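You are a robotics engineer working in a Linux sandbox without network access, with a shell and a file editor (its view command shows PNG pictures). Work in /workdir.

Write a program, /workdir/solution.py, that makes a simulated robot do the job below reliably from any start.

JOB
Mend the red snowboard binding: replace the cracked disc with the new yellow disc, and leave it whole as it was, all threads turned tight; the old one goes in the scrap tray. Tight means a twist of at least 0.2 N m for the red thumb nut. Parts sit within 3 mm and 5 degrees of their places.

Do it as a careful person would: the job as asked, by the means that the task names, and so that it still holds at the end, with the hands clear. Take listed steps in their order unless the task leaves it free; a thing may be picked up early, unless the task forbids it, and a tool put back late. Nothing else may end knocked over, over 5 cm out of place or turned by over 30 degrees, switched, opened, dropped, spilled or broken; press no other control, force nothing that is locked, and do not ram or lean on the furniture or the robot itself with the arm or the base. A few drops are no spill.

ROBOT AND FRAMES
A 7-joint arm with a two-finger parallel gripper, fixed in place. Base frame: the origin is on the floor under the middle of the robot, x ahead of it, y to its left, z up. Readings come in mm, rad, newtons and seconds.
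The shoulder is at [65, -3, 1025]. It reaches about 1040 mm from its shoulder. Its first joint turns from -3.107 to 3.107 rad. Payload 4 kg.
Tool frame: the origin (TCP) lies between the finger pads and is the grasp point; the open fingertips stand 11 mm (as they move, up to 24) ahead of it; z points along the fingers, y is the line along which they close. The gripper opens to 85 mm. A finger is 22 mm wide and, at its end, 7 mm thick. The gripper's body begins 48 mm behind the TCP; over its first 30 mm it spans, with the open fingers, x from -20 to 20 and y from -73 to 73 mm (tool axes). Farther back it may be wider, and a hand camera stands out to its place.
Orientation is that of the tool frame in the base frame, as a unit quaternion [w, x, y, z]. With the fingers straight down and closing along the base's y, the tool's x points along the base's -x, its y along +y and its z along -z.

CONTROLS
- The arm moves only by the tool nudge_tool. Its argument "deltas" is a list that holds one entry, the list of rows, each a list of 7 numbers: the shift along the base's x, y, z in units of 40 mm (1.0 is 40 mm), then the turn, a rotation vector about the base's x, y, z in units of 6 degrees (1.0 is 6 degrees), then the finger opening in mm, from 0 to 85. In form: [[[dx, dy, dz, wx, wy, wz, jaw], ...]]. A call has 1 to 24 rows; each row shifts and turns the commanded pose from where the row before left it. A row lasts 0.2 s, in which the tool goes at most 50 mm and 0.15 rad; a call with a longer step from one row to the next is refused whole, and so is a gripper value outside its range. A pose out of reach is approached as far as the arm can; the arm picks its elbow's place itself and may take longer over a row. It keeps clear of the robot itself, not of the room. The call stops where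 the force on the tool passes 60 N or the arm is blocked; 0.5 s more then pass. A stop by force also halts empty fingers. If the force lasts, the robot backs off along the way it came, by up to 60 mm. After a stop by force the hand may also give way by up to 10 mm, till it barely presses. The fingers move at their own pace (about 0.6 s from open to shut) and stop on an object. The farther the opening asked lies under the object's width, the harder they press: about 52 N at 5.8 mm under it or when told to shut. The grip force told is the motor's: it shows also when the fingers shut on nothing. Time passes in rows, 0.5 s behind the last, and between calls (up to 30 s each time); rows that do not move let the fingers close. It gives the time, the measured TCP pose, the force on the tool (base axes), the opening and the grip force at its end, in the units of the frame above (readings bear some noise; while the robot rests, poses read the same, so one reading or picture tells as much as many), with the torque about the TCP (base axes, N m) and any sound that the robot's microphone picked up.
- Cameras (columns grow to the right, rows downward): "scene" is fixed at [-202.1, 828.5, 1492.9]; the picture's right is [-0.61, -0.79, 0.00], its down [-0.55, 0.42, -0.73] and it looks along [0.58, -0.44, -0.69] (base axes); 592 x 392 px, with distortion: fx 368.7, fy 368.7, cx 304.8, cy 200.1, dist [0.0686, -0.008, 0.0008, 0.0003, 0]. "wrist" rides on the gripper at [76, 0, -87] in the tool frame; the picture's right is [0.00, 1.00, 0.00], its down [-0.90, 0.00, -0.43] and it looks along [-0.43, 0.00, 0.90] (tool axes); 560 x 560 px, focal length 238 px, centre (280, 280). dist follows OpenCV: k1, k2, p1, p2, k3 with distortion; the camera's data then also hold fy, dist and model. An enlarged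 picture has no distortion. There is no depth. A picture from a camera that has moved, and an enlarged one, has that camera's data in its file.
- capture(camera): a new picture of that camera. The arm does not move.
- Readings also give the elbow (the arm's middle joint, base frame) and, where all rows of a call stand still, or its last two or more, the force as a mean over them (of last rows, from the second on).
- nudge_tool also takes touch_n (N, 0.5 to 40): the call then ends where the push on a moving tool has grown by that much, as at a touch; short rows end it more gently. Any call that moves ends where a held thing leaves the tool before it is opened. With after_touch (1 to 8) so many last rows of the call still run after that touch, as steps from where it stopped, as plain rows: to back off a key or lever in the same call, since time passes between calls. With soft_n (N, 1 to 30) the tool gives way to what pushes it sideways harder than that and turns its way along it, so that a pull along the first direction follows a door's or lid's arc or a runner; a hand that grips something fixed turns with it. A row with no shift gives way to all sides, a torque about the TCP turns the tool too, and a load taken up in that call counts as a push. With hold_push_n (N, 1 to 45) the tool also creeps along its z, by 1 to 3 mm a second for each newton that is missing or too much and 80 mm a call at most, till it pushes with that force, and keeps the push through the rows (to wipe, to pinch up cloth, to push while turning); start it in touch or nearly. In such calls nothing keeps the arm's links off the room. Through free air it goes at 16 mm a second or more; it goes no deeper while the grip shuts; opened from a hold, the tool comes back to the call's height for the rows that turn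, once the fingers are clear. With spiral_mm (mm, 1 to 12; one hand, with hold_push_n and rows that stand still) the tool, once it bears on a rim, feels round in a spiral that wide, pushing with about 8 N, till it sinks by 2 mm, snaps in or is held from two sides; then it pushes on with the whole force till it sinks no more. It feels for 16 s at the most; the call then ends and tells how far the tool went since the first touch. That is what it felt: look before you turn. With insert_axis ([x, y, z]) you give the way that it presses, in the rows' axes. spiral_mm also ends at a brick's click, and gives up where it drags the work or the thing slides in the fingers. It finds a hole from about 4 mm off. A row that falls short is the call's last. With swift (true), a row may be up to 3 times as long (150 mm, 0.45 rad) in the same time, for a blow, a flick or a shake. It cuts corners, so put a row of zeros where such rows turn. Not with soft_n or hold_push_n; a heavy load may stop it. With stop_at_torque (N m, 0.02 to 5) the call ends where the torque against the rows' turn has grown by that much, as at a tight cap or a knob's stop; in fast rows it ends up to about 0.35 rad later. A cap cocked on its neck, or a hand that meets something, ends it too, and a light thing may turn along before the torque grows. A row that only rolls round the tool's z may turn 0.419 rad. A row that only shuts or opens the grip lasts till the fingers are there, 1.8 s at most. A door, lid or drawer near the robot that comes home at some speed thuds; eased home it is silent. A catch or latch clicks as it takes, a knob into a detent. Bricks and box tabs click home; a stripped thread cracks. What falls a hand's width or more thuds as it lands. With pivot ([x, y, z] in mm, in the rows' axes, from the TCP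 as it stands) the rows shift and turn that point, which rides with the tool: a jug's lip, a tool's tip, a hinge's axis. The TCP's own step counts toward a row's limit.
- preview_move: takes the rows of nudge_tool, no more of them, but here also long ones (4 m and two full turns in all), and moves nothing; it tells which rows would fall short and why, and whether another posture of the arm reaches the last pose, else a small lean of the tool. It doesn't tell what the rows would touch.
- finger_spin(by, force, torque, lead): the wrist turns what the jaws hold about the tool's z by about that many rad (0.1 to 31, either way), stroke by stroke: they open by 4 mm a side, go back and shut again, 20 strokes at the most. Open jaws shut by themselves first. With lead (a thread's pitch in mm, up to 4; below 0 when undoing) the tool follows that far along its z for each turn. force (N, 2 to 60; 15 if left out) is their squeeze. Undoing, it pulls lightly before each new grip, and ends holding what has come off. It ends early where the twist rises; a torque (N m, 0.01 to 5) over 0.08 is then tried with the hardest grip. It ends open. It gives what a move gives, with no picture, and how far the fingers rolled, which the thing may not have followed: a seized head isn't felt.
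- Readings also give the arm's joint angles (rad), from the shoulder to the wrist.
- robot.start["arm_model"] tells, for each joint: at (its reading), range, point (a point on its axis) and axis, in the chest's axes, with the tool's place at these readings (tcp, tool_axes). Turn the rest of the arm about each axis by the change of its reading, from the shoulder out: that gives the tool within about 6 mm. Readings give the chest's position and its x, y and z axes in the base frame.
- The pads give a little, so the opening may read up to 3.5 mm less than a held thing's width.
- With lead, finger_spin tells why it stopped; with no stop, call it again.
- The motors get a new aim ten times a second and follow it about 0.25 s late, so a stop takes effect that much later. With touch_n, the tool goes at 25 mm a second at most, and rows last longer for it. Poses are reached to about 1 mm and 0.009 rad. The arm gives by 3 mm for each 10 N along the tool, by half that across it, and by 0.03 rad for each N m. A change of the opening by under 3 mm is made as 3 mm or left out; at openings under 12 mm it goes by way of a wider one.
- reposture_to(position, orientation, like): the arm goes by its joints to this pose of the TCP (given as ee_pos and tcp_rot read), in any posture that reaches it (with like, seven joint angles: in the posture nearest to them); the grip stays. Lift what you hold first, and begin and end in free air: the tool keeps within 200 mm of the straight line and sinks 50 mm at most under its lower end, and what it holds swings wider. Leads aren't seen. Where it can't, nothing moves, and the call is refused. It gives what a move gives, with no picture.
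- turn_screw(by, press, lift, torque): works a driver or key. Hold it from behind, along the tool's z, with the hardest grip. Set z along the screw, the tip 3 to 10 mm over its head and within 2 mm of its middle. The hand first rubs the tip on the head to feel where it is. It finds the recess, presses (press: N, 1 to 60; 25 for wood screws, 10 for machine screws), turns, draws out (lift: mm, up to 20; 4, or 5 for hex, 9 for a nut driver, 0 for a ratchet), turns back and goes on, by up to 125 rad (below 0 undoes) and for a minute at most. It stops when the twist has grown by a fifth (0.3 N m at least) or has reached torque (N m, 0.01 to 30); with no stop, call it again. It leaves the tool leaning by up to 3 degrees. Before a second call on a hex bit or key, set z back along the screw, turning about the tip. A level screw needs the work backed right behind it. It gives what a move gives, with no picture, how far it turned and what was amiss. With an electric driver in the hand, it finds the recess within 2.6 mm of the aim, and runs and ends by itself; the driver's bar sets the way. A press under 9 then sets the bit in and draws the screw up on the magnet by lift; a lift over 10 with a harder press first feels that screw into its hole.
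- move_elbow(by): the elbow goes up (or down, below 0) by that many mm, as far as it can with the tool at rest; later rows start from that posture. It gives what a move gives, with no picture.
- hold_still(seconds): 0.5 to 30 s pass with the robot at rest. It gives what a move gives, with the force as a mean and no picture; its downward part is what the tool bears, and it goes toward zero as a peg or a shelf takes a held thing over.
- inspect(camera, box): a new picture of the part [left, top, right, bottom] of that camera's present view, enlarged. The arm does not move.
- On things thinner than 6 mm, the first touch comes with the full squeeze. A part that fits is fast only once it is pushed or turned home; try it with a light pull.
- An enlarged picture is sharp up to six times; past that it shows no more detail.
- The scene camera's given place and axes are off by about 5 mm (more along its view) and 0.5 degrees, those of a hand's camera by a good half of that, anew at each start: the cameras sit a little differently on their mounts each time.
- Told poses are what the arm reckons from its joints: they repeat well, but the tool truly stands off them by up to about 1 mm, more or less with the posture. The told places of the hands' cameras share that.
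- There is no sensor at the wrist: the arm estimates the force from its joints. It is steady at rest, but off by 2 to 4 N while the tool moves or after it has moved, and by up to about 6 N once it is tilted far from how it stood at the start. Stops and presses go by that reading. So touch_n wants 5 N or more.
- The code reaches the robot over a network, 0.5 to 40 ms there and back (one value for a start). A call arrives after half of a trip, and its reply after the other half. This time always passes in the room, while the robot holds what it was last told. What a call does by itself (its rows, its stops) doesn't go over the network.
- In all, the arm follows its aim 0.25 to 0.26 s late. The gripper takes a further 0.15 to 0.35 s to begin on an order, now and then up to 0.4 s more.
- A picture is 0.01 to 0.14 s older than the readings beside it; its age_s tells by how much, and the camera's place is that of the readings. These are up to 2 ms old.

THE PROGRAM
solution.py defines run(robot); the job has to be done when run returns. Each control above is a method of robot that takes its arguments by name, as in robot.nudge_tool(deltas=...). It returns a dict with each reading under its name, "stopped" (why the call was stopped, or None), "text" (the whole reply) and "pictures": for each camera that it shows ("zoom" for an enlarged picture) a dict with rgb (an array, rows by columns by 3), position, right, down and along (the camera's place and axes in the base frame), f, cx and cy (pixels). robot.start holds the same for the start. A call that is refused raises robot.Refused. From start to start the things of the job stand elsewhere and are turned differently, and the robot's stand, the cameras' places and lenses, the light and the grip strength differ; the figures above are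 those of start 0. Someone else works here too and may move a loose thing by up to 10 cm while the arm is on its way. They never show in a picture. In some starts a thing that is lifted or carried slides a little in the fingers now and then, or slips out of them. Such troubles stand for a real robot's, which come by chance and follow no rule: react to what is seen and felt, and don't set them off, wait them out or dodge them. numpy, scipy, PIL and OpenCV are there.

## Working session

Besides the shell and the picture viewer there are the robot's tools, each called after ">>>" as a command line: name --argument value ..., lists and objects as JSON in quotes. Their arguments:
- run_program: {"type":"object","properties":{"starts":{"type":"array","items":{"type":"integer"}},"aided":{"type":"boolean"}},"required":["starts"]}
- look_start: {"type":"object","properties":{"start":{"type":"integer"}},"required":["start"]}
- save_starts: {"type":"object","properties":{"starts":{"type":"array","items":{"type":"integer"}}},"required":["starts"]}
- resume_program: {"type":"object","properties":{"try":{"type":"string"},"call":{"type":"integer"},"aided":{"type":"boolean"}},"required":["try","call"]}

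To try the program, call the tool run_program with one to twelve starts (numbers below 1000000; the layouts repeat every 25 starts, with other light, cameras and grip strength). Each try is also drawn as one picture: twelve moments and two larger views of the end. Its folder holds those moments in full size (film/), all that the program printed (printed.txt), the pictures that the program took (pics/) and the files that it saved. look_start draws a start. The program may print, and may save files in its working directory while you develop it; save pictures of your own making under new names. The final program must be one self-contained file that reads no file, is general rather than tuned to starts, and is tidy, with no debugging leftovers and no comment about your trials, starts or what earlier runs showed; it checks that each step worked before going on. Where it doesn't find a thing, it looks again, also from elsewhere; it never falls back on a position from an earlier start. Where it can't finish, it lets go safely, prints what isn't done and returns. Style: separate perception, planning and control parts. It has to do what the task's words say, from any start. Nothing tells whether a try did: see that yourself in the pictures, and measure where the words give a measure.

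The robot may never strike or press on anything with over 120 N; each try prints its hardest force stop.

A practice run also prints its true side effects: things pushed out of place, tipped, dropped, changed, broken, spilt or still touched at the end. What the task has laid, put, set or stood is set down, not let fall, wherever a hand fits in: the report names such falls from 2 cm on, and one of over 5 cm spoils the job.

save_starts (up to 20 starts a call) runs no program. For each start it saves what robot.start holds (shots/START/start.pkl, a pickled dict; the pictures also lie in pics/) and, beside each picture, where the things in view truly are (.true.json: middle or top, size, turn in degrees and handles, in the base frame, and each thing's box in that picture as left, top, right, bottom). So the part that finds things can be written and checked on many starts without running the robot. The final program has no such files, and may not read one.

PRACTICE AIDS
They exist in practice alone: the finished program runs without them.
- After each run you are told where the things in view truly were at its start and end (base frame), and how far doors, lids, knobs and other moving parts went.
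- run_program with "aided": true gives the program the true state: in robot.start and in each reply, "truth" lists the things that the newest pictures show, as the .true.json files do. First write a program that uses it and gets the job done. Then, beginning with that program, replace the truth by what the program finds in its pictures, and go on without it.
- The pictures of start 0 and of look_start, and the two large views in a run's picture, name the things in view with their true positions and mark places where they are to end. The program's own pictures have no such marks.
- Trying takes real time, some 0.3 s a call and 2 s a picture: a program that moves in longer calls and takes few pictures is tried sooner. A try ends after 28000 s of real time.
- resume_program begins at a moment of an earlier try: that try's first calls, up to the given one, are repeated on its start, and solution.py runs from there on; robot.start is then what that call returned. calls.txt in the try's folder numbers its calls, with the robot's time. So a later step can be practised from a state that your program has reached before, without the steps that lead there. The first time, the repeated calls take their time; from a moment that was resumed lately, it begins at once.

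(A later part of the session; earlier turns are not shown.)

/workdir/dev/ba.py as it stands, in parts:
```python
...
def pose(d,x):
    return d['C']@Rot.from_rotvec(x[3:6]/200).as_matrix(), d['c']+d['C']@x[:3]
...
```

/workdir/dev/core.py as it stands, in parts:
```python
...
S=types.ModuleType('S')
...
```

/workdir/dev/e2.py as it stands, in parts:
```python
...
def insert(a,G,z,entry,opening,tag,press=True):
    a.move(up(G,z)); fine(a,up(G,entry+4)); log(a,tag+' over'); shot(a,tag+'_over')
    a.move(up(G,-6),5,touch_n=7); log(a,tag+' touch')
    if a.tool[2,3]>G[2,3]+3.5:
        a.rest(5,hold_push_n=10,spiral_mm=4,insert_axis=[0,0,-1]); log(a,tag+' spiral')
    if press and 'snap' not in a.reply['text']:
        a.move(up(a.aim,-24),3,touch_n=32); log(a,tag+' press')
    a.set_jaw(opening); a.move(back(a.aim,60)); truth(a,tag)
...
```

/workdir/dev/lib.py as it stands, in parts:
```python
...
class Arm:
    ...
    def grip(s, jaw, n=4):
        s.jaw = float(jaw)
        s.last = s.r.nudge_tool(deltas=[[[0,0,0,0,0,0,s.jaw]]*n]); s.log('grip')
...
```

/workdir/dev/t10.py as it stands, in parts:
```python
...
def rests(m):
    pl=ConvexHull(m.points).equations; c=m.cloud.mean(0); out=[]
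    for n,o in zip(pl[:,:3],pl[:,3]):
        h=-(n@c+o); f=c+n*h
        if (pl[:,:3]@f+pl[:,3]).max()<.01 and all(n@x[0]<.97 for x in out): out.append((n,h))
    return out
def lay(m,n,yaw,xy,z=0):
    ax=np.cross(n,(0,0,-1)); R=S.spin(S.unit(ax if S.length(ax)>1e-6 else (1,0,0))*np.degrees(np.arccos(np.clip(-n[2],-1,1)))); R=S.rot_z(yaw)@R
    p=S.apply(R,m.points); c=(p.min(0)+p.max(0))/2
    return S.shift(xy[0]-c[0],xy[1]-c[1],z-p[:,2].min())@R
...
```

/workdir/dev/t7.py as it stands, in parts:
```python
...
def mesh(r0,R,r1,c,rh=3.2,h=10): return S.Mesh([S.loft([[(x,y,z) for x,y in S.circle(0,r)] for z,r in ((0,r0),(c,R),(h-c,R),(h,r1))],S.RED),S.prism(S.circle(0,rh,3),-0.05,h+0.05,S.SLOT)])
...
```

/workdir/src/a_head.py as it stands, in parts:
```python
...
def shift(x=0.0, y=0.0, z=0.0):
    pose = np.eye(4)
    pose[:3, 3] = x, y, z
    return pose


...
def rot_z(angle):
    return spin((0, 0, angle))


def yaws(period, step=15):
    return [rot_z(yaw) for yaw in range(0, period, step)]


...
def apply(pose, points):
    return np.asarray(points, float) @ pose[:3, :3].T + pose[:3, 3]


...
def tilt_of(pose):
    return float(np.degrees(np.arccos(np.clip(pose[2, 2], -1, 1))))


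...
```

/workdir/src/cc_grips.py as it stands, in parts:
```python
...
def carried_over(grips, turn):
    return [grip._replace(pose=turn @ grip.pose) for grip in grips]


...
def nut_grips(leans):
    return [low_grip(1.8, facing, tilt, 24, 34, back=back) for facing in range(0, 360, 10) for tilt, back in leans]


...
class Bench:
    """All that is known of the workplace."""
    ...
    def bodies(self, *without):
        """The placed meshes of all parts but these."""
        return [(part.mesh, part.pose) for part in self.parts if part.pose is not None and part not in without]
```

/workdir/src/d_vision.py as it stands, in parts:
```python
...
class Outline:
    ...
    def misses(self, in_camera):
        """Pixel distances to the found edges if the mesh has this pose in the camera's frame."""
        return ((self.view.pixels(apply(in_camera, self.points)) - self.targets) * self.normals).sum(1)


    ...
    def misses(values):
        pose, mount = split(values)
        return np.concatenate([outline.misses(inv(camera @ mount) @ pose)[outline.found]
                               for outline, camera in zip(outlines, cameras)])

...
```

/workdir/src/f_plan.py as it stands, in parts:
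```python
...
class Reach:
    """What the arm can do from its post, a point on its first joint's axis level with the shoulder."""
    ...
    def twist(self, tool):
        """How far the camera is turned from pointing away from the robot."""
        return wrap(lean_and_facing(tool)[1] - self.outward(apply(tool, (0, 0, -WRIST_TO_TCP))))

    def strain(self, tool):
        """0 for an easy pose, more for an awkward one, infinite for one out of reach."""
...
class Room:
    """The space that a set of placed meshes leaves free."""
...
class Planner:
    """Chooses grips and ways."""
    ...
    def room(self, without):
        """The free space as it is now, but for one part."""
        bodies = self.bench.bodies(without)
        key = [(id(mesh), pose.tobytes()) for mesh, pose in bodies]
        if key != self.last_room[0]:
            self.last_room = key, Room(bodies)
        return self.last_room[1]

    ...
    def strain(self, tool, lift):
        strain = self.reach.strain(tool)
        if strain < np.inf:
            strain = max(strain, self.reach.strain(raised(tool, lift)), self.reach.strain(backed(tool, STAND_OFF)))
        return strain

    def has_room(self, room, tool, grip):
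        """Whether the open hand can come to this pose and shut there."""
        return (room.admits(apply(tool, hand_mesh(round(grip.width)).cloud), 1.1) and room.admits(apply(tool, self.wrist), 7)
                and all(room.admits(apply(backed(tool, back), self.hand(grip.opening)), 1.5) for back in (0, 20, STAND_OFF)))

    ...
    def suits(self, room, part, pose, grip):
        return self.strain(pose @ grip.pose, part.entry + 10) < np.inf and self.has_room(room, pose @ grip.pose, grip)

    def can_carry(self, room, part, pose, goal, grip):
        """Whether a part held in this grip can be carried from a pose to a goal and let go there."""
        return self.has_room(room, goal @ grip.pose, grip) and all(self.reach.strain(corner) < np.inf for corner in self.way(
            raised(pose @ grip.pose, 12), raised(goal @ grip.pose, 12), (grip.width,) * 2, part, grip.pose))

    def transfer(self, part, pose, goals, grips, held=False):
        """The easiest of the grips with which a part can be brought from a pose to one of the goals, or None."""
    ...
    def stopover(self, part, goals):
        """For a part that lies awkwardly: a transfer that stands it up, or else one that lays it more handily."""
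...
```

```bash
cd /workdir/dev; cat core.py t3.py t11.py t13.py t10.py inject.py mki.py dbg.py brief.sh ed.py
```

```text
import sys, types, glob, pickle
sys.path.insert(0,'/workdir/dev')
import numpy as np, cv2
np.set_printoptions(suppress=True, precision=2, linewidth=200)
S=types.ModuleType('S')
exec(compile(''.join(open(f).read() for f in sorted(glob.glob('/workdir/src/*.py'))),'S','exec'),S.__dict__)
def draw(view, bodies, scale=1, outl=None, hand=False):
    im=(255*(np.clip(view.image[...,:3],0,255)/255)**.75).astype(np.uint8)
    im=cv2.resize(im,None,fx=scale,fy=scale,interpolation=cv2.INTER_CUBIC)
    cov=S.Cover(view,list(bodies)+view.hand())
    for m,p in bodies:
        o=S.Outline(view,m,p,cov)
        for q,h in zip(o.pixels,o.hued): cv2.circle(im,tuple(((q+.5)*scale-.5).round().astype(int).tolist()),1 if scale>1 else 0,(0,255,0) if h else (0,255,255),-1)
    if hand:
        g=np.stack(np.meshgrid(np.arange(0,560,5),np.arange(0,560,5)),-1).reshape(-1,2)
        for q in g[cov.first(g)[1]==S.HAND]: cv2.circle(im,tuple((q*scale).astype(int).tolist()),0,(255,0,255),-1)
    return im
def sheet(ims, cols=3, f='/workdir/pics/m.png'):
    h=max(i.shape[0] for i in ims); w=max(i.shape[1] for i in ims)
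    W=np.zeros((h*((len(ims)+cols-1)//cols),w*cols,3),np.uint8)
    for k,i in enumerate(ims): W[(k//cols)*h:(k//cols)*h+i.shape[0],(k%cols)*w:(k%cols)*w+i.shape[1]]=i
    cv2.imwrite(f,W[...,::-1])

MOUNT=np.eye(4); MOUNT[:3,:3]=np.array([[0,1,0],[-.9029,0,-.4299],[-.4299,0,.9029]]).T; MOUNT[:3,3]=76.3,0,-86.8
def told(pic):
    C=np.eye(4); C[:3,:3]=np.array([pic['right'],pic['down'],pic['along']]).T; C[:3,3]=pic['position']; return C
def load(f,mount=MOUNT,frame=np.eye(4),balance=(1,1,1)):
    d=pickle.load(open(f,'rb')); T=S.inv(frame)@d['tool']
    scene=d['pic']['rgb'].shape[0]!=560
    v=S.View(d['pic'],S.inv(d['frame']@frame)@told(d['pic']) if scene else T@mount,balance,T,d['jaw']); v.d=d; return v
def pp(P): return f"{P[:3,3].round(2)} {S.rotvec(P).round(2)}"
def case(f):
    d=pickle.load(open(f,'rb')); d['V']=[S.View(v['pic'],v['pose'],v['balance'],v['tool'],v['jaw']) for v in d['views']]
    b=S.Bench()
    for p,(n,pose) in zip(b.parts,d['parts']): p.pose=pose
    d['bench']=b; d['T']={x['name']:x for x in d['truth'] or []}; return d
def agree_im(d, mesh=None, k=0):
    b=d['bench']; v=d['V'][k]; pose=d['pose']
    part=min((p for p in b.parts[1:] if p.pose is not None),key=lambda p:np.abs(p.pose-pose).sum()+(0 if mesh is None or p.name==mesh else 1e6))
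    cov=S.Cover(v,[(part.mesh,pose)]+b.bodies(part)+v.hand()); w=max(3.0,v.scale(S.apply(pose,part.mesh.middle)))
    o=S.Outline(v,part.mesh,pose,cov).search(w); ok=o.found&(np.abs(o.misses(S.inv(v.pose)@pose))<w/2)
    im=np.ascontiguousarray((255*(np.clip(v.image[...,:3],0,255)/255)**.8).astype(np.uint8))
    for q,g,h in zip(o.pixels,ok,o.hued):
        if h: cv2.circle(im,tuple(q.round().astype(int).tolist()),1 if g else 2,(0,255,0) if g else (0,0,255),-1)
    return im
from core import *
import time
from layouts import layout
b=S.Bench(); t=time.time(); [p.mesh.cloud for p in b.parts]; print('clouds',time.time()-t,[len(p.mesh.cloud) for p in b.parts],len(S.hand_mesh(48).cloud))
for k in range(13):
    T=layout(k); bp=T['red baseplate']; yaw=bp['yaw']+90
    s=np.array(T['red highback']['centre'][:2])-bp['centre'][:2]; yaw+=180*round((S.heading(s)-yaw)/180)
    F=S.shift(*bp['centre'][:2],772)@S.rot_z(yaw)@S.shift(-4.2,0,0); post=S.apply(S.inv(F),(60,0,1025))
    b=S.Bench(); R=S.Reach(post); P=S.Planner(b,R); out=[]; t=time.time()
    y=T.get('yellow disc'); tr=T.get('bind scrap')
    if y: b.new_disc.pose=S.shift(*S.apply(S.inv(F),y['centre'])[:2],-32.5)@S.rot_z(y['yaw']+90-yaw)
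    if tr: b.tray.pose=S.shift(*S.apply(S.inv(F),tr['top'])[:2],-32)@S.rot_z(tr['yaw']-yaw)
    def do(p,goals):
        r=P.transfer(p,p.pose,goals,p.grips)
        if r is None: out.append(p.name[:4]+' NONE'); p.pose=goals[0]; return
        w=P.way(S.raised(p.pose,p.entry+4 if p.fast else 12)@r.grip.pose,S.raised(r.goal,12 if p.fast else p.entry+10)@r.grip.pose,(r.grip.width,)*2,p,r.grip.pose)
        out.append(f"{p.name[:4]} {r.cost:.0f} z{(w[0]@S.inv(r.grip.pose))[2,3]-max(p.pose[2,3],r.goal[2,3]):.0f}"+('!' if max(R.strain(x) for x in w)==np.inf else '')); p.pose=r.goal; p.fast=False
    for p in (b.strap,b.highback,b.footbed,*b.nuts): do(p,[p.park])
    if tr: do(b.old_disc,[b.tray.pose@S.shift(0,0,3.5)@S.rot_z(a) for a in range(0,360,30)])
    else: b.old_disc.pose=None
    if y: do(b.new_disc,[S.HOME,S.rot_z(180)])
    for p in (*b.nuts,b.footbed,b.highback,b.strap): do(p,[p.home@t for t in S.yaws(360,30)] if p in b.nuts else [S.HOME])
    print(k,post[:2].round(),out,round(time.time()-t,1))
from t10 import *
rng=np.random.default_rng(int(sys.argv[1])); name=sys.argv[2]
for trial in range(int(sys.argv[3])):
    post=np.array([[-523,28,254.],[-622,-72,254],[-455,-80,254],[-572,-122,254]][trial%4])
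    b=S.Bench(); P=S.Planner(b,S.Reach(post))
    b.new_disc.pose=S.shift(100,340,-32.5); b.tray.pose=S.shift(-70,400,-32)
    p=getattr(b,name) if name!='nut' else b.nuts[0]
    if name!='strap': b.strap.pose=b.strap.park; b.strap.fast=False
    if name=='nut':
        for q in (b.highback,b.footbed): q.pose=q.park; q.fast=False
    R=[r for r in rests(p.mesh) if abs(r[0][2])<(.7 if name!='nut' else .1)]; n=R[rng.integers(len(R))][0]
    room=S.Room(b.bodies(p))
    while True:
        pose=lay(p.mesh,n,rng.uniform(0,360) if rng.random()<.4 else rng.normal(0,15),(rng.uniform(-40,40),rng.uniform(-190,-100)))
        c=S.apply(pose,p.mesh.cloud)
        if room.misses(c[c[:,2]>5],2): break
    p.pose=pose; out=[]; t=time.time(); goals=[p.park] if trial%2 else [p.home]
    for k in range(4):
        r=P.transfer(p,p.pose,goals,p.grips)
        if r: out.append(f'direct {r.cost:.0f}'); break
        r=P.stopover(p,goals)
        if r is None: out.append('NONE'); break
        out.append(f"-> {S.apply(r.goal,p.mesh.middle).round()} tilt {S.tilt_of(r.goal):.0f} leans {S.tilt_of(p.pose@r.grip.pose@S.DOWNWARD):.0f}/{S.tilt_of(r.goal@r.grip.pose@S.DOWNWARD):.0f} w{r.grip.width} c{r.cost:.0f}"); p.pose=r.goal
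        if any(r.goal is g for g in goals): break
    print(post[:2],n.round(1),S.apply(pose,p.mesh.middle).round(),out,f'{time.time()-t:.0f}s',flush=True)
# moved loose things: does the planner get them to their goals?
from core import *
import time
POSTS=[[-523,28],[-622,-72],[-455,-80],[-572,-122],[-522,78],[-622,-23],[-472,-72],[-573,-23]]
rng=np.random.default_rng(int(sys.argv[1])); name=sys.argv[2]
class W(S.Job):
    def __init__(s,b,P): s.bench,s.planner,s.log=b,P,[]
    def take(s,part,t): s.load=part; s.t=t; s.log.append(f"{part.name[:5]}:{S.tilt_of(part.pose@t.grip.pose@S.DOWNWARD):.0f}->{S.apply(t.goal,part.mesh.middle)[:2].round().astype(int)}"); return True
    def lift(s,p): p.fast=False; return True
    def set_down(s,g): s.load.pose=g; return True
    def click_home(s,g): s.load.pose=g; s.load.fast=True; return True
def slide(b,p):
    room=S.Room(b.bodies(p)); z0=S.apply(p.pose,p.mesh.points)[:,2].min()
    room.points=room.points[(room.points[:,2]>z0+2.5)]; room.points=np.vstack([room.points]+[room.points[room.points[:,2]<z0+40]*(1,1,0)+(0,0,z0+5)]*(name=='nut'))
    for _ in range(200):
        a=rng.uniform(0,2*np.pi); d=np.array([np.cos(a),np.sin(a),0]); L=rng.uniform(40,100); turn=rng.uniform(-90,90); best=None; hop=rng.random()<.5
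        for u in np.arange(2,L,2):
            q=S.shift(*d*u)@S.about(p.middle,S.rot_z(turn*u/100))@p.pose; c=S.apply(q,p.mesh.cloud[::2]); m=S.apply(q,p.mesh.middle)
            if not room.misses(c,6) or (z0>-10 and (abs(m[0])>88 or m[1]>200)) or not -130<m[0]<230:
                if hop: continue
                break
            best=q,u
        if best and best[1]>30: return best[0]
bad=0; N=int(sys.argv[3]); kinds={}
for trial in range(N):
    post=np.array(POSTS[trial%8]+[254.]); b=S.Bench(); P=S.Planner(b,S.Reach(post))
    b.new_disc.pose=S.HOME; b.tray.pose=S.shift(-70,400,-32)@S.rot_z(90); b.old_disc.pose=b.tray.pose@S.shift(0,0,3.5)
    if len(sys.argv)>5:
        b.footbed.park=S.shift(0,135,-5)
        for q,xy in zip(b.nuts,eval(sys.argv[5])): q.park=S.shift(*xy)
    for q in (b.strap,b.highback,b.footbed,*b.nuts): q.pose=q.park; q.fast=False
    order=[*b.nuts,b.footbed,b.highback,b.strap]
    p=b.nuts[rng.integers(2)] if name=='nut' else getattr(b,name)
    if name=='new_disc':
        from layouts import layout
        while 1:
            T=layout(int(rng.integers(13)))
            if 'yellow disc' in T and 'bind scrap' in T: break
        bp=T['red baseplate']; yaw=bp['yaw']+90
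        s=np.array(T['red highback']['centre'][:2])-bp['centre'][:2]; yaw+=180*round((S.heading(s)-yaw)/180)
        F=S.shift(*bp['centre'][:2],772)@S.rot_z(yaw)@S.shift(-4.2,0,0); post=P.reach.post=S.apply(S.inv(F),(60,0,1025)); y=T['yellow disc']; tr=T['bind scrap']
        p.pose=S.shift(*S.apply(S.inv(F),y['centre'])[:2],-32.5)@S.rot_z(y['yaw']+90-yaw); b.tray.pose=S.shift(*S.apply(S.inv(F),tr['top'])[:2],-32)@S.rot_z(tr['yaw']-yaw); b.old_disc.pose=b.tray.pose@S.shift(0,0,3.5)
    else:
        for q in order[:order.index(p)]: q.pose=q.home; q.fast=True
    q=slide(b,p)
    if q is None: print('stuck'); continue
    p.note(q,p.pose); at=p.middle.round(); w=W(b,P); t=time.time()
    goals=[p.home@t for t in S.yaws(360,30)] if name=='nut' else [S.HOME,S.rot_z(180)] if name=='new_disc' else [p.home]
    try: w.bring(p,goals,w.click_home); ok=True
    except S.Trouble as e: ok=False; bad+=1
    kinds[len(w.log)]=kinds.get(len(w.log),0)+1
    if not ok or len(w.log)>int(sys.argv[4]): print('ok ' if ok else 'BAD',post[:2].round(),at[:2],round(S.heading(q[:3,0])),' '.join(w.log),f'{time.time()-t:.0f}s',flush=True)
print(name,'bad',bad,'of',N,kinds)
from core import *
import time
from scipy.spatial import ConvexHull
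def rests(m):
    pl=ConvexHull(m.points).equations; c=m.cloud.mean(0); out=[]
    for n,o in zip(pl[:,:3],pl[:,3]):
        h=-(n@c+o); f=c+n*h
        if (pl[:,:3]@f+pl[:,3]).max()<.01 and all(n@x[0]<.97 for x in out): out.append((n,h))
    return out
def lay(m,n,yaw,xy,z=0):
    ax=np.cross(n,(0,0,-1)); R=S.spin(S.unit(ax if S.length(ax)>1e-6 else (1,0,0))*np.degrees(np.arccos(np.clip(-n[2],-1,1)))); R=S.rot_z(yaw)@R
    p=S.apply(R,m.points); c=(p.min(0)+p.max(0))/2
    return S.shift(xy[0]-c[0],xy[1]-c[1],z-p[:,2].min())@R
if __name__=='__main__':
    b=S.Bench(); P=S.Planner(b,S.Reach(np.array([-523,28,254.])))
    for p in (b.strap,b.highback,b.footbed,b.nuts[0]):
        t=time.time(); print(p.name,len(p.spare_grips),len(P.fitting(p,p.spare_grips)),f'{time.time()-t:.1f}s',[(n.round(2).tolist(),round(h)) for n,h in rests(p.mesh)][:9])
# ---- practice only: drop loads on purpose to exercise the recoveries
KEYS=__KEYS__
PLAN=__PLAN__
STOP=__STOP__
_travel=Arm.travel
def _inj(s,corners,step):
    j=DBG['job']
    if s.reply['time_s']>1500 and not DBG.get('late'): DBG['late']=1; raise Trouble('time limit')
    if 'todo' not in DBG:
        p=s.robot.start['pictures']['scene']; k=min(KEYS,key=lambda k:length(np.subtract(KEYS[k],[*p['position'],p['f']]))); DBG['todo']=[list(x) for x in PLAN.get(k,[])] if length(np.subtract(KEYS[k],[*p['position'],p['f']]))<.01 else []
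    if j.load and apart(s.aim,corners[-1])[0]>60:
        for item in DBG['todo']:
            if item[0]==j.load.name:
                item[1]-=1
                if item[1]==0:
                    poses=[]
                    for a,b in zip([s.aim]+corners,corners): poses+=s.reach.route(a,b,step)+[b]
                    xy=np.array([length((q-poses[0])[:2,3]) for q in poses]); cut=int(np.argmax(xy>=item[2]*xy.max()))
                    cut=max(cut-2,0); s.send(poses[:cut]); s.jaw=min(s.width+14,85); s.send(poses[cut:cut+4] or [s.aim]*2)
                    say('INJECT drop',j.load.name,state()); raise Slipped
    return _travel(s,corners,step)
Arm.travel=_inj
_steps=Job.steps
def _st(s):
    for name,step in _steps(s):
        if STOP and name.startswith(STOP): break
        yield name,step
    yield 'last look',lambda:s.face((0,-40,0),380) and s.eyes.wrist()
Job.steps=_st
import sys,pickle,os
plan,stop=eval(sys.argv[1]),sys.argv[2]
keys={}
for k in plan:
    p=pickle.load(open(f'/workdir/shots/{k}/start.pkl','rb'))['pictures']['scene']; keys[k]=[*map(float,p['position']),float(p['f'])]
open('/tmp/inj.py','w').write(open('/workdir/dev/inject.py').read().replace('__KEYS__',repr(keys)).replace('__PLAN__',repr(plan)).replace('__STOP__',repr(stop)))
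os.system('/workdir/dev/mk.sh dev/dbg.py /tmp/inj.py')
# ---- debugging harness (never part of the final program)
import pickle, time, functools, traceback
np.set_printoptions(suppress=True, linewidth=200, precision=1)
LOG=open('log.txt','w')
DBG = dict(job=None, n=0, truth={}, depth=0, t0=time.time())
def pp(P): return 'None' if P is None else f"{P[:3,3].round(1)}{rotvec(P).round(1)}".replace('  ',' ')
def say(*a):
    j=DBG['job']; print(f"[{j.arm.reply['time_s']:.0f}]"+' '*DBG['depth'],*a,flush=True,file=LOG)
def state():
    a=DBG['job'].arm; lean,fac=lean_and_facing(a.tool)
    return f"p={a.tool[:3,3]} l={lean[:2].round()} f={fac:.0f} F={a.force.round()} w={a.width}"
TN={'strap':'red strap','highback':'red highback','footbed':'red-striped footbed','thumb nut':'red thumb nut','cracked disc':'cracked disc','yellow disc':'yellow disc','scrap tray':'bind scrap','baseplate':'red baseplate'}
def true_of(part):
    a=DBG['job'].arm; out=[]
    for x in DBG['truth'] or []:
        if x['name'].startswith(TN.get(part.name,'?')):
            out.append((apply(inv(a.frame),x.get('centre',x.get('top'))),x))
    if not out or part.pose is None: return ''
    c,x=min(out,key=lambda o:length(o[0]-part.middle))
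    return f"TRUTH-err {(part.middle-c).round(1)} dyaw {wrap(heading((a.frame@part.pose)[:3,0])-x.get('yaw',0),90):.1f} tilt {tilt_of(part.pose):.1f}/{x.get('tilt')}"
class Spy:
    def __init__(s,r): s.r=r; s.start=r.start; s.Refused=r.Refused
    def __getattr__(s,n):
        f=getattr(s.r,n)
        def g(**k):
            r=f(**k)
            if r.get('truth') and n in('capture','inspect'):
                t=r['truth']; DBG['truth']=t['things'] if isinstance(t,dict) else t
            if n=='move_elbow': say('move_elbow',k,np.degrees(r['joint angles']).round())
            if n not in('capture','inspect','preview_move'):
                ex=[l[:130] for l in r['text'].split('\n') if l and not l.startswith(('time_s','ee_pos','tcp_rot','wrist_','grip_w','grasp_f','joint a','elbow','chest','truth','joints allow','mean force','stops so far'))]; ex=[l.split('; the commanded')[0].replace('changed by as much as was asked','touch') for l in ex]
                if ex and DBG['job']: print(f"[{r['time_s']:.0f}]"+' '*DBG['depth'],'  !',' | '.join(ex).replace('the force on the tool','F'),flush=True,file=LOG)
            return r
        return g
def overlay(views,bodies,name):
    ims=[]
    for v in views:
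        im=np.ascontiguousarray((255*(np.clip(v.image[...,:3],0,255)/255)**.8).astype(np.uint8))
        cov=Cover(v,bodies+v.hand())
        if bodies:
            o=Outline(v,*bodies[0],cov)
            for q in o.pixels: cv2.circle(im,tuple(q.round().astype(int).tolist()),1,(0,255,0),-1)
        ims.append(im)
    cv2.imwrite(name+'.jpg',np.hstack(ims)[...,::-1],[cv2.IMWRITE_JPEG_QUALITY,80])
def dump(tag,views,mesh,pose,others,**extra):
    DBG['n']+=1; name=f"{DBG['n']:03d}_{tag}"; j=DBG['job']
    overlay(views,([(mesh,pose)] if pose is not None else [])+list(others),name)
    pickle.dump(dict(views=[dict(pic=v.pic,pose=v.pose,tool=v.tool,jaw=v.jaw,balance=v.balance) for v in views],pose=pose,frame=j.arm.frame,post=j.reach.post,
        parts=[(p.name,p.pose) for p in j.bench.parts],truth=DBG['truth'],load=j.load and j.load.name,**extra),open(name+'.pkl','wb'))
    return name[:3]
_vi=View.__init__
def _v(s,picture,pose,balance=(1,1,1),tool=None,jaw=None): _vi(s,picture,pose,balance,tool,jaw); s.pic=picture; s.balance=balance; DBG['view']=s
View.__init__=_v
_fit=fit
def fit(*a,**k):
    r=_fit(*a,**k); DBG['fit']=(a[0],a[1],r[0],a[3],r[1],a[2]); return r
_rec=recognise
def recognise(views,mesh,material,others,point,*a,**k):
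    t=time.time(); r=_rec(views,mesh,material,others,point,*a,**k); say('recognise',dump('rec',views,mesh,r[0],others,point=point,material=material),np.round(point),pp(r[0]),round(r[1],2),f'{time.time()-t:.0f}s'); return r
_fih=find_in_hand
def find_in_hand(view,mesh,pose,others):
    r=_fih(view,mesh,pose,others); d=inv(view.tool)@r[0]@inv(pose)@view.tool
    say('in-hand',dump('hand',[view],mesh,r[0],others,start=pose),'moved',pp(d),round(r[1],2)); return r
_spots=spots
def spots(view,mesh,material,others,*a,**k):
    r=_spots(view,mesh,material,others,*a,**k)
    if DBG['job'] and not DBG.get('quiet'): say('spots',dump('spots',[view],mesh,None,[],material=material),[p.round().tolist() for p in r])
    return r
def trace(cls,name,after=None,before=True):
    if not hasattr(cls,name): return
    f=getattr(cls,name)
    @functools.wraps(f)
    def g(s,*a,**k):
        if before: say(name,*[x.name for x in a if isinstance(x,Part)])
        DBG['depth']+=1
        try: r=f(s,*a,**k)
        except Exception as e:
            DBG['depth']-=1
            if not getattr(e,'said',0): say('EXC in',name,repr(e),state()); e.said=1
            raise
        DBG['depth']-=1
        if after: after(s,r,*a)
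        return r
    setattr(cls,name,g)
def _conf(s,r,part,*a):
    if 'fit' in DBG and part.pose is not None:
        v,m,p,o,ag,p0=DBG['fit']; say('confirm',part.name,dump('conf',v,m,p,o,start=p0),r,round(ag,2),'moved',np.round(apart(p,p0,m.middle),1),pp(p),true_of(part))
def _cal(s,r,*a):
    v,m,p,o,ag,p0=DBG['fit']; say('calibrate',dump('cal',v,m,HOME,o),pp(p),round(ag,2),'post',s.reach.post.round(),'z',s.arm.frame[2,3].round(2),true_of(s.bench.baseplate))
trace(Worker,'calibrate',_cal,False); trace(Worker,'confirm',_conf,False)
trace(Worker,'search',lambda s,r,p,*a:say('found',pp(p.pose),true_of(p))); trace(Worker,'bring')
trace(Worker,'take',lambda s,r,p,t:say('take',r,'cost',round(t.cost),state(),'goal',pp(t.goal)),False)
trace(Worker,'sight_load',lambda s,r:say('  load',pp(s.load.pose),true_of(s.load)),False)
trace(Worker,'let_go',lambda s,r,*a:say('let go',state()),False)
for n in ('press','is_held_down','tighten','feel'): trace(Arm,n,lambda s,r,*a,n=n:say(n,np.round(r,1) if n=='feel' else r,state()),False)
def _tr(s,r,*a):
    sag=s.reach.elbow_sag(s.tool,apply(inv(s.frame),s.reply['elbow']))
    if sag>20: say('sag',round(sag),np.degrees(s.reply['joint angles']).round(),state())
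trace(Arm,'travel',_tr,False)
trace(Worker,'find_tray',lambda s,r:say('tray',pp(s.bench.tray.pose),true_of(s.bench.tray)))
trace(Worker,'lower_into',lambda s,r,*a:say('lower_into',r,state()),False)
_ji=Job.__init__
def _j(s,robot): _ji(s,robot); DBG['job']=s
Job.__init__=_j
_run=run
def run(robot):
    try: _run(Spy(robot))
    except Exception: traceback.print_exc(); traceback.print_exc(file=LOG)
    print('real',round(time.time()-DBG['t0']),'cpu',round(time.process_time()))
for n in ('lift','set_down'): trace(Worker,n,lambda s,r,*a,n=n:r or say(n,'FAILED',state()),False)
for n in ('start_thread','screw_on','seat','click_home'): trace(Job,n,lambda s,r,*a,n=n:say(n,r if r else 'FAILED'),False)
trace(Job,'measure_baseplate',lambda s,r:say('baseplate',pp(s.bench.baseplate.pose)),False)
trace(Worker,'put_aside'); trace(Worker,'make_room')
trace(Part,'mistrust',lambda s,r,g:say('MISSED',s.name,g.width,DBG.get('shut')),False)
trace(Arm,'set_jaw',lambda s,r,o:DBG.update(shut=s.width) if o==0 else 0,False)
_so=Planner.stopover
def _s(s,part,goals):
    t=time.time(); r=_so(s,part,goals); say('STOPOVER',part.name,pp(part.pose),'->',r and (pp(r.goal),pp(r.grip.pose),round(r.cost)),f'{time.time()-t:.0f}s'); return r
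Planner.stopover=_s
#!/bin/bash
# brief.sh run : the unusual lines of each log
for d in $(ls -dv /workdir/runs/$1_start*); do echo "== $(basename $d) $(tail -1 $d/log.txt | cut -c1-8) $(head -c 300 $d/printed.txt | tr '\n' ' ')"
python3 - $d <<'P'
import sys,re
L=open(sys.argv[1]+'/log.txt').read().split('\n')
for l in L:
    odd=re.search(r'EXC|FAILED|MISSED|make_room|STOPOVER|put_aside|False|Error|INJECT|search (?!yellow)|left the tool|thud|crack\b|blocked|force',l) and 'is_held_down' not in l
    m=re.search(r'in-hand \d+ moved \[(.*?)\]\[(.*?)\] ([\d.]+)',l)
    if m: odd=max(abs(float(x)) for x in m[1].split())>2.5 or max(abs(float(x)) for x in m[2].split())>3 or float(m[3])<.62
    m=re.search(r'confirm.* True ([\d.]+) moved \[(.*?)\]',l)
    if m: odd=float(m[1])<.76 or float(m[2].split()[0])>3
    if odd: print(re.sub(' +',' ',l)[:190])
P
done
def sub(p,a,b):
    p='/workdir/'+p; t=open(p).read(); assert t.count(a)==1,(p,a,t.count(a)); open(p,'w').write(t.replace(a,b))
def between(p,a,b,new):
    p='/workdir/'+p; t=open(p).read(); i=t.index(a); j=t.index(b,i) if b else len(t); open(p,'w').write(t[:i]+new+t[j:])
```

```bash
cd /workdir/dev; python3 t3.py; sed -i 's/room.admits(apply(tool, self.wrist), 7)/room.admits(apply(tool, self.wrist), 4)/' ../src/f_plan.py; echo; python3 t3.py
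```

```text
clouds 0.41934967041015625 [87567, 10104, 3588, 322, 322, 5408, 5149, 3026, 3588, 7312] 9848
0 [-523.   28.] ['stra 7 z44', 'high 8 z61', 'foot 3 z56', 'thum 3 z25', 'thum 16 z25', 'crac 8 z44', 'yell 37 z32', 'thum 3 z25', 'thum 16 z25', 'foot 3 z56', 'high 8 z61', 'stra 7 z44'] 2.6
1 [-472.  -72.] ['stra 7 z44', 'high 7 z61', 'foot 3 z56', 'thum 3 z25', 'thum 16 z25', 'crac 19 z45', 'yell 38 z32', 'thum 3 z25', 'thum 16 z25', 'foot 3 z56', 'high 7 z61', 'stra 7 z44'] 2.3
2 [-472.  -72.] ['stra 7 z44', 'high 7 z61', 'foot 3 z56', 'thum 3 z25', 'thum 16 z25', 'crac 8 z44', 'yell 36 z32', 'thum 3 z25', 'thum 16 z25', 'foot 3 z56', 'high 7 z61', 'stra 7 z44'] 2.4
3 [-455.  -80.] ['stra 7 z44', 'high 7 z61', 'foot 3 z56', 'thum 3 z25', 'thum 16 z25', 'crac 8 z44', 'yell 54 z43', 'thum 3 z25', 'thum 16 z25', 'foot 3 z56', 'high 7 z61', 'stra 7 z44'] 2.3
4 [-522.   78.] ['stra 7 z44', 'high 8 z61', 'foot 3 z56', 'thum 3 z25', 'thum 16 z25', 'crac 8 z44', 'yell 20 z32', 'thum 3 z25', 'thum 16 z54', 'foot 3 z56', 'high 8 z61', 'stra 7 z44'] 2.1
5 [-572. -122.] ['stra 7 z44', 'high 7 z61', 'foot 3 z56', 'thum 3 z25', 'thum 16 z25', 'crac 19 z45', 'yell 64 z41', 'thum 3 z25', 'thum 16 z25', 'foot 3 z56', 'high 7 z61', 'stra 7 z44'] 2.3
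6 [-622.  -23.] ['stra 33 z44', 'high 16 z61', 'foot 3 z56', 'thum 3 z25', 'thum 16 z25', 'crac 18 z45', 'yell 60 z32', 'thum 3 z25', 'thum 16 z25', 'foot 3 z56', 'high 16 z61', 'stra 33 z44'] 2.4
7 [-573.  -23.] ['stra 7 z44', 'high 7 z61', 'foot 3 z56', 'thum 3 z25', 'thum 16 z25', 'crac 8 z44', 'yell 45 z32', 'thum 3 z25', 'thum 16 z25', 'foot 3 z56', 'high 7 z61', 'stra 7 z44'] 2.4
8 [-573.  -23.] ['stra 7 z44', 'high 7 z61', 'foot 3 z56', 'thum 3 z25', 'thum 16 z25', 'crac 8 z44', 'yell 30 z41', 'thum 3 z25', 'thum 16 z25', 'foot 3 z56', 'high 7 z61', 'stra 7 z44'] 2.4
9 [-472.  -72.] ['stra 7 z44', 'high 7 z61', 'foot 3 z56', 'thum 3 z25', 'thum 16 z25', 'crac 8 z44', 'yell 30 z32', 'thum 3 z25', 'thum 16 z25', 'foot 3 z56', 'high 7 z61', 'stra 7 z44'] 2.3
10 [-572.  -73.] ['stra 7 z44', 'high 7 z61', 'foot 3 z56', 'thum 3 z25', 'thum 16 z25', 'crac 8 z44', 'yell 36 z32', 'thum 3 z25', 'thum 16 z25', 'foot 3 z56', 'high 7 z61', 'stra 7 z44'] 2.2
11 [-622.  -72.] ['stra 10 z44', 'high 10 z61', 'foot 3 z56', 'thum 3 z25', 'thum 16 z25', 'crac 18 z45', 'yell 39 z42', 'thum 3 z25', 'thum 16 z25', 'foot 3 z56', 'high 10 z61', 'stra 10 z44'] 2.3
12 [-572.  -73.] ['stra 7 z44', 'high 7 z61', 'foot 3 z56', 'thum 3 z25', 'thum 16 z25', 'crac 8 z44', 'yell 68 z33', 'thum 3 z25', 'thum 16 z25', 'foot 3 z56', 'high 7 z61', 'stra 7 z44'] 2.3

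clouds 0.4161386489868164 [87567, 10104, 3588, 322, 322, 5408, 5149, 3026, 3588, 7312] 9848
0 [-523.   28.] ['stra 7 z44', 'high 8 z61', 'foot 3 z56', 'thum 3 z25', 'thum 4 z25', 'crac 8 z44', 'yell 37 z32', 'thum 3 z25', 'thum 4 z44', 'foot 3 z56', 'high 8 z61', 'stra 7 z44'] 2.7
1 [-472.  -72.] ['stra 7 z44', 'high 7 z61', 'foot 3 z56', 'thum 3 z25', 'thum 4 z25', 'crac 19 z45', 'yell 38 z32', 'thum 3 z25', 'thum 4 z25', 'foot 3 z56', 'high 7 z61', 'stra 7 z44'] 2.6
2 [-472.  -72.] ['stra 7 z44', 'high 7 z61', 'foot 3 z56', 'thum 3 z25', 'thum 4 z25', 'crac 8 z44', 'yell 36 z32', 'thum 3 z25', 'thum 4 z25', 'foot 3 z56', 'high 7 z61', 'stra 7 z44'] 2.2
3 [-455.  -80.] ['stra 7 z44', 'high 7 z61', 'foot 3 z56', 'thum 3 z25', 'thum 4 z25', 'crac 8 z44', 'yell 54 z43', 'thum 3 z25', 'thum 4 z25', 'foot 3 z56', 'high 7 z61', 'stra 7 z44'] 2.0
4 [-522.   78.] ['stra 7 z44', 'high 8 z61', 'foot 3 z56', 'thum 3 z25', 'thum 4 z54', 'crac 8 z44', 'yell 20 z32', 'thum 3 z25', 'thum 4 z59', 'foot 3 z56', 'high 8 z61', 'stra 7 z44'] 1.9
5 [-572. -122.] ['stra 7 z44', 'high 7 z61', 'foot 3 z56', 'thum 3 z25', 'thum 4 z25', 'crac 19 z45', 'yell 64 z41', 'thum 3 z25', 'thum 4 z25', 'foot 3 z56', 'high 7 z61', 'stra 7 z44'] 2.0
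6 [-622.  -23.] ['stra 33 z44', 'high 16 z61', 'foot 3 z56', 'thum 3 z25', 'thum 4 z25', 'crac 18 z45', 'yell 60 z32', 'thum 3 z25', 'thum 4 z54', 'foot 3 z56', 'high 16 z61', 'stra 33 z44'] 2.8
7 [-573.  -23.] ['stra 7 z44', 'high 7 z61', 'foot 3 z56', 'thum 3 z25', 'thum 4 z25', 'crac 8 z44', 'yell 45 z32', 'thum 3 z25', 'thum 4 z44', 'foot 3 z56', 'high 7 z61', 'stra 7 z44'] 2.9
8 [-573.  -23.] ['stra 7 z44', 'high 7 z61', 'foot 3 z56', 'thum 3 z25', 'thum 4 z25', 'crac 8 z44', 'yell 30 z41', 'thum 3 z25', 'thum 4 z44', 'foot 3 z56', 'high 7 z61', 'stra 7 z44'] 2.5
9 [-472.  -72.] ['stra 7 z44', 'high 7 z61', 'foot 3 z56', 'thum 3 z25', 'thum 4 z25', 'crac 8 z44', 'yell 30 z32', 'thum 3 z25', 'thum 4 z25', 'foot 3 z56', 'high 7 z61', 'stra 7 z44'] 2.1
10 [-572.  -73.] ['stra 7 z44', 'high 7 z61', 'foot 3 z56', 'thum 3 z25', 'thum 4 z25', 'crac 8 z44', 'yell 36 z32', 'thum 3 z25', 'thum 4 z25', 'foot 3 z56', 'high 7 z61', 'stra 7 z44'] 2.3
11 [-622.  -72.] ['stra 10 z44', 'high 10 z61', 'foot 3 z56', 'thum 3 z25', 'thum 4 z25', 'crac 18 z45', 'yell 39 z42', 'thum 3 z25', 'thum 4 z25', 'foot 3 z56', 'high 10 z61', 'stra 10 z44'] 2.2
12 [-572.  -73.] ['stra 7 z44', 'high 7 z61', 'foot 3 z56', 'thum 3 z25', 'thum 4 z25', 'crac 8 z44', 'yell 68 z33', 'thum 3 z25', 'thum 4 z25', 'foot 3 z56', 'high 7 z61', 'stra 7 z44'] 2.2
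```

```bash
cd /workdir/dev; grep -n "slack" ../bak/src_022/cc_grips.py; for s in 24 20; do sed -i "s/shift(105, -160, -18.2), entry=15, slack=[0-9]*/shift(105, -160, -18.2), entry=15, slack=$s/" ../src/cc_grips.py; python3 t3.py | awk '{print $1,$2,$3,$4,$5,$6,$7}' | sed -n '8p;13p'; done
```

```text
85:                 entry=0.0, slack=9.0):
93:        self.slack = slack      # how far it can slide down in the fingers and still be held
143:                          (HOME, about((STRAP_X, 0, 0), rot_z(180))), shift(105, -160, -18.2), entry=15, slack=22)
145:                             park=edge_stands()[0], entry=15, slack=24)
148:                            entry=9, slack=20)
6 [-622. -23.] ['stra 33 z40', 'high
11 [-622. -72.] ['stra 10 z40', 'high
6 [-622. -23.] ['stra 33 z36', 'high
11 [-622. -72.] ['stra 10 z36', 'high
```

```bash
cd /workdir/dev; sed -i "s/shift(105, -160, -18.2), entry=15, slack=[0-9]*/shift(105, -160, -18.2), entry=15, slack=28/" ../src/cc_grips.py; cat > /tmp/q.py <<'E'
import sys; sys.path.insert(0,'/workdir/dev')
from core import *
post=np.array([-622,-23,254.])
b=S.Bench(); R=S.Reach(post); P=S.Planner(b,R); p=b.strap; room=P.room(p)
for g in p.grips:
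    print(round(g.cost), round(P.strain(p.pose@g.pose,25),1), round(P.strain(p.park@g.pose,25),1), P.has_room(room,p.pose@g.pose,g), P.has_room(room,p.park@g.pose,g), P.can_carry(room,p,p.pose,p.park,g), round(R.twist(p.park@g.pose)))
E
python3 /tmp/q.py; diff ../bak/src_022/f_plan.py ../src/f_plan.py; grep -h "take True" ../runs/020_start*/log.txt | awk '{print $5}' | sort -n | uniq -c
```

```text
0 1.5 inf True True False 101
9 1.5 inf True True False -79
15 1.3 3.3 True False False 95
24 1.7 3.1 True True True -85
15 1.6 inf True True False 108
24 1.4 inf True False False -72
30 1.2 1.5 True False False 88
39 1.8 1.6 True True True -92
30 1.7 inf True True False 113
39 1.3 inf True False False -67
45 1.1 1.4 True False False 83
54 1.9 1.7 True False False -97
45 1.9 inf True False False 117
54 1.2 inf True False False -63
5c5
< STAND_OFF = 45.0
---
> STAND_OFF, TIP_ANGLE = 45.0, 100.0
153,154c153,154
<     def viewpoint(self, mount, point, distance, angles, load=None):
<         """The first pose in reach that looks at a point and keeps clear of things and of the card behind them."""
---
>     def viewpoints(self, mount, point, distance, angles, load=None):
>         """Poses in reach that look at a point and keep clear of things and of the card behind them."""
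160,161c160,167
<                     return tool
<         return None
---
>                     yield tool
> 
>     def two_viewpoints(self, mount, point, distance, angles, load=None):
>         """Poses that look at a point from two sides, if it can be with nothing in front of it."""
>         room, tools = self.room(load), list(self.viewpoints(mount, point, distance, angles, load))
>         tools = [tool for tool in tools if room.misses(np.linspace(point, (tool @ mount)[:3, 3], 60)[4:], 10)] or tools
>         rays = [(tool @ mount)[:3, 2] for tool in tools]
>         return tools[:1] + [tool for _, tool in ranked([max(ray @ rays[0], 0.9) for ray in rays[1:]], tools[1:])[:1]]
171c177
<         return (room.admits(apply(tool, self.hand(grip.width)), 1.1)
---
>         return (room.admits(apply(tool, hand_mesh(round(grip.width)).cloud), 1.1) and room.admits(apply(tool, self.wrist), 4)
173a180,185
>     def would_hook(self, part):
>         """Whether a part that is lifted from where it lies would catch a loose one."""
>         loose = [(other.mesh, other.pose) for other in self.bench.neighbours(part)]
>         swept = np.vstack([apply(raised(part.pose, height), part.mesh.cloud) for height in range(10, 100, 5)])
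>         return bool(loose) and not Room(loose).misses(swept, 2.5)
> 
221a234,246
>     def tipping(self, part, grips):
>         """For a part that lies upside down: a transfer that tips it a little past its side."""
>         room = self.room(part)
>         for grip in sorted(grips, key=lambda grip: grip.cost / 5 + abs(tilt_of(part.pose @ grip.pose @ DOWNWARD) - 55)):
>             hinge = (part.pose @ grip.pose)[:3, 1]
>             for tipped in (spin(sign * TIP_ANGLE * hinge) @ part.pose for sign in (1, -1)):
>                 if (abs(hinge[2]) < 0.2 and tilt_of(tipped @ grip.pose @ DOWNWARD) < STEEPEST_LEAN
>                         and self.suits(room, part, part.pose, grip)):
>                     transfer = self.transfer(part, part.pose, self.places(part, tipped), [grip])
>                     if transfer:
>                         return transfer
>         return None
> 
226a252,253
>         if transfer is None and tilt_of(part.pose) > 115:
>             transfer = self.tipping(part, grips)
231c258,259
<             transfer = self.transfer(part, part.pose, handy, grips) or self.transfer(part, part.pose, places, grips)
---
>             elsewhere = [pose for pose in places if apart(pose, part.pose, part.mesh.middle)[0] > 30]
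>             transfer = self.transfer(part, part.pose, handy, grips) or self.transfer(part, part.pose, elsewhere, grips)
     69 0
     10 1
     36 3
      1 4
      2 5
      4 7
      5 10
      1 12
      1 19
      2 28
      3 32
      1 36
      1 43
      1 53
      1 56
      2 59
```

```bash
cd /workdir/dev; cat > t17.py <<'E'
# upside-down parts
from t10 import *
rng=np.random.default_rng(int(sys.argv[1])); name=sys.argv[2]
for trial in range(int(sys.argv[3])):
    post=np.array([[-523,28,254.],[-622,-72,254],[-455,-80,254],[-572,-122,254]][trial%4])
    b=S.Bench(); P=S.Planner(b,S.Reach(post))
    b.new_disc.pose=S.shift(100,340,-32.5); b.tray.pose=S.shift(-70,400,-32)@S.rot_z(90)
    p=getattr(b,name) if name!='nut' else b.nuts[0]
    if name!='strap':
        for q in (b.strap,b.highback,b.footbed): q.pose=q.park; q.fast=False
    if name=='new_disc':
        for q in b.nuts: q.pose=q.park; q.fast=False
        b.old_disc.pose=b.tray.pose@S.shift(0,0,3.5)
    R=[r for r in rests(p.mesh) if r[0][2]>.7]; n=R[rng.integers(len(R))][0]
    room=S.Room(b.bodies(p))
    while True:
        xy,z=((rng.uniform(-40,40),rng.uniform(-190,-100)),0) if name!='new_disc' else ((rng.uniform(-60,150),rng.uniform(300,380)),-32)
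        pose=lay(p.mesh,n,rng.uniform(0,360),xy,z)
        c=S.apply(pose,p.mesh.cloud)
        if room.misses(c[c[:,2]>z+5],4): break
    p.pose=pose; p.fast=False; out=[]; t=time.time(); goals=[p.home@t for t in S.yaws(360,30)] if name=='nut' else [S.HOME,S.rot_z(180)] if name=='new_disc' else [p.home]
    for k in range(4):
        r=P.transfer(p,p.pose,goals,p.grips)
        if r: out.append(f'direct {r.cost:.0f}'); break
        r=P.stopover(p,goals)
        if r is None: out.append('NONE'); break
        out.append(f"-> {S.apply(r.goal,p.mesh.middle).round()} tilt {S.tilt_of(r.goal):.0f} leans {S.tilt_of(p.pose@r.grip.pose@S.DOWNWARD):.0f}/{S.tilt_of(r.goal@r.grip.pose@S.DOWNWARD):.0f} w{r.grip.width} c{r.cost:.0f}"); p.pose=r.goal
        if 60<S.tilt_of(r.goal)<100 and name!='strap': break
    print(post[:2],n.round(1),S.apply(pose,p.mesh.middle).round(),out,f'{time.time()-t:.0f}s',flush=True)
E
(timeout 500 python3 t17.py 1 nut 8 > /tmp/a.txt 2>&1 &  timeout 500 python3 t17.py 1 new_disc 8 > /tmp/b.txt 2>&1; wait); cat /tmp/a.txt /tmp/b.txt
```

```text
[-523.   28.] [ 0. -0.  1.] [   1. -104.    5.] ['-> [  -0. -160.    5.] tilt 180 leans 0/0 w24 c1', '-> [ -15. -200.    5.] tilt 180 leans 0/0 w24 c1', '-> [  -0. -160.    5.] tilt 180 leans 0/0 w24 c1', '-> [ -15. -200.    5.] tilt 180 leans 0/0 w24 c1'] 93s
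[-622  -72] [ 0. -0.  1.] [  36. -162.    5.] ['NONE'] 16s
[-455  -80] [ 0. -0.  1.] [  26. -153.    5.] ['NONE'] 24s
[-572 -122] [ 0. -0.  1.] [ -38. -122.    5.] ['NONE'] 28s
[-523.   28.] [ 0. -0.  1.] [ -14. -119.    5.] ['-> [   0. -160.    5.] tilt 180 leans 0/0 w24 c1', '-> [ -15. -200.    5.] tilt 180 leans 0/0 w24 c1', '-> [   0. -160.    5.] tilt 180 leans 0/0 w24 c1', '-> [ -15. -200.    5.] tilt 180 leans 0/0 w24 c1'] 88s
[-622  -72] [ 0. -0.  1.] [  -4. -178.    5.] ['-> [ -15. -120.    5.] tilt 180 leans 0/0 w24 c1', '-> [   0. -160.    5.] tilt 180 leans 0/0 w24 c1', '-> [ -15. -120.    5.] tilt 180 leans 0/0 w24 c1', '-> [   0. -160.    5.] tilt 180 leans 0/0 w24 c1'] 61s
[-455  -80] [ 0. -0.  1.] [ -24. -166.    5.] ['NONE'] 26s
[-572 -122] [ 0. -0.  1.] [ -18. -146.    5.] ['-> [ -15. -200.    5.] tilt 180 leans 0/0 w24 c1', '-> [  -0. -160.    5.] tilt 180 leans 0/0 w24 c1', '-> [ -15. -200.    5.] tilt 180 leans 0/0 w24 c1', '-> [  -0. -160.    5.] tilt 180 leans 0/0 w24 c1'] 124s
[-523.   28.] [0. 0. 1.] [ 47. 376. -24.] ['-> [ 20. 359.  12.] tilt 80 leans 55/45 w76 c59'] 3s
[-622  -72] [0. 0. 1.] [139. 325. -24.] ['NONE'] 3s
[-455  -80] [0. 0. 1.] [114. 333. -24.] ['-> [112. 334.  12.] tilt 80 leans 55/45 w76 c59'] 2s
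[-572 -122] [0. 0. 1.] [ 35. 311. -24.] ['NONE'] 2s
[-523.   28.] [0. 0. 1.] [142. 358. -24.] ['-> [ 22. 359.  12.] tilt 80 leans 55/45 w76 c62'] 2s
[-622  -72] [0. 0. 1.] [ 48. 309. -24.] ['NONE'] 3s
[-455  -80] [0. 0. 1.] [103. 349. -24.] ['-> [113. 334.  12.] tilt 80 leans 55/45 w76 c59'] 3s
[-572 -122] [0. 0. 1.] [ 65. 321. -24.] ['-> [110. 335. -24.] tilt 180 leans 25/25 w76 c27', 'NONE'] 6s
```

```bash
cd /workdir/dev; cat > /tmp/q.py <<'E'
import sys; sys.path.insert(0,'/workdir/dev')
from t10 import *
post=np.array([-523,28,254.])
b=S.Bench(); P=S.Planner(b,S.Reach(post)); p=b.nuts[0]
b.new_disc.pose=S.shift(100,340,-32.5); b.tray.pose=S.shift(-70,400,-32)@S.rot_z(90)
for q in (b.strap,b.highback,b.footbed): q.pose=q.park; q.fast=False
room=P.room(p)
for xy in ((0,-120),(0,-160),(-15,-200),(0,-185)):
  p.pose=S.shift(*xy,0)@S.NUT_OVER
  for tilt in (-45,-38,-30,30,38,45,55,62,68):
    G=S.carried_over(S.nut_grips([(tilt,0)]),S.NUT_OVER)
    print(xy,tilt,''.join('#' if P.suits(room,p,p.pose,g) else 'r' if P.has_room(room,p.pose@g.pose,g) else '.' for g in G))
E
python3 /tmp/q.py
```

```text
(0, -120) -45 ....................................
(0, -120) -38 ....................................
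(0, -120) -30 .........##.........................
(0, -120) 30 ...........................##.......
(0, -120) 38 ...........................##.......
(0, -120) 45 ...........................#........
(0, -120) 55 ....................................
(0, -120) 62 ....................................
(0, -120) 68 ....................................
(0, -160) -45 ....................................
(0, -160) -38 ....................................
(0, -160) -30 ....................................
(0, -160) 30 ....................................
(0, -160) 38 ....................................
(0, -160) 45 ....................................
(0, -160) 55 ....................................
(0, -160) 62 ....................................
(0, -160) 68 ....................................
(-15, -200) -45 ....................................
(-15, -200) -38 ....................................
(-15, -200) -30 ....................................
(-15, -200) 30 ....................................
(-15, -200) 38 ....................................
(-15, -200) 45 ....................................
(-15, -200) 55 ....................................
(-15, -200) 62 ....................................
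(-15, -200) 68 ....................................
(0, -185) -45 ....................................
(0, -185) -38 ....................................
(0, -185) -30 ....................................
(0, -185) 30 ....................................
(0, -185) 38 ....................................
(0, -185) 45 ....................................
(0, -185) 55 ....................................
(0, -185) 62 ....................................
(0, -185) 68 ....................................
```

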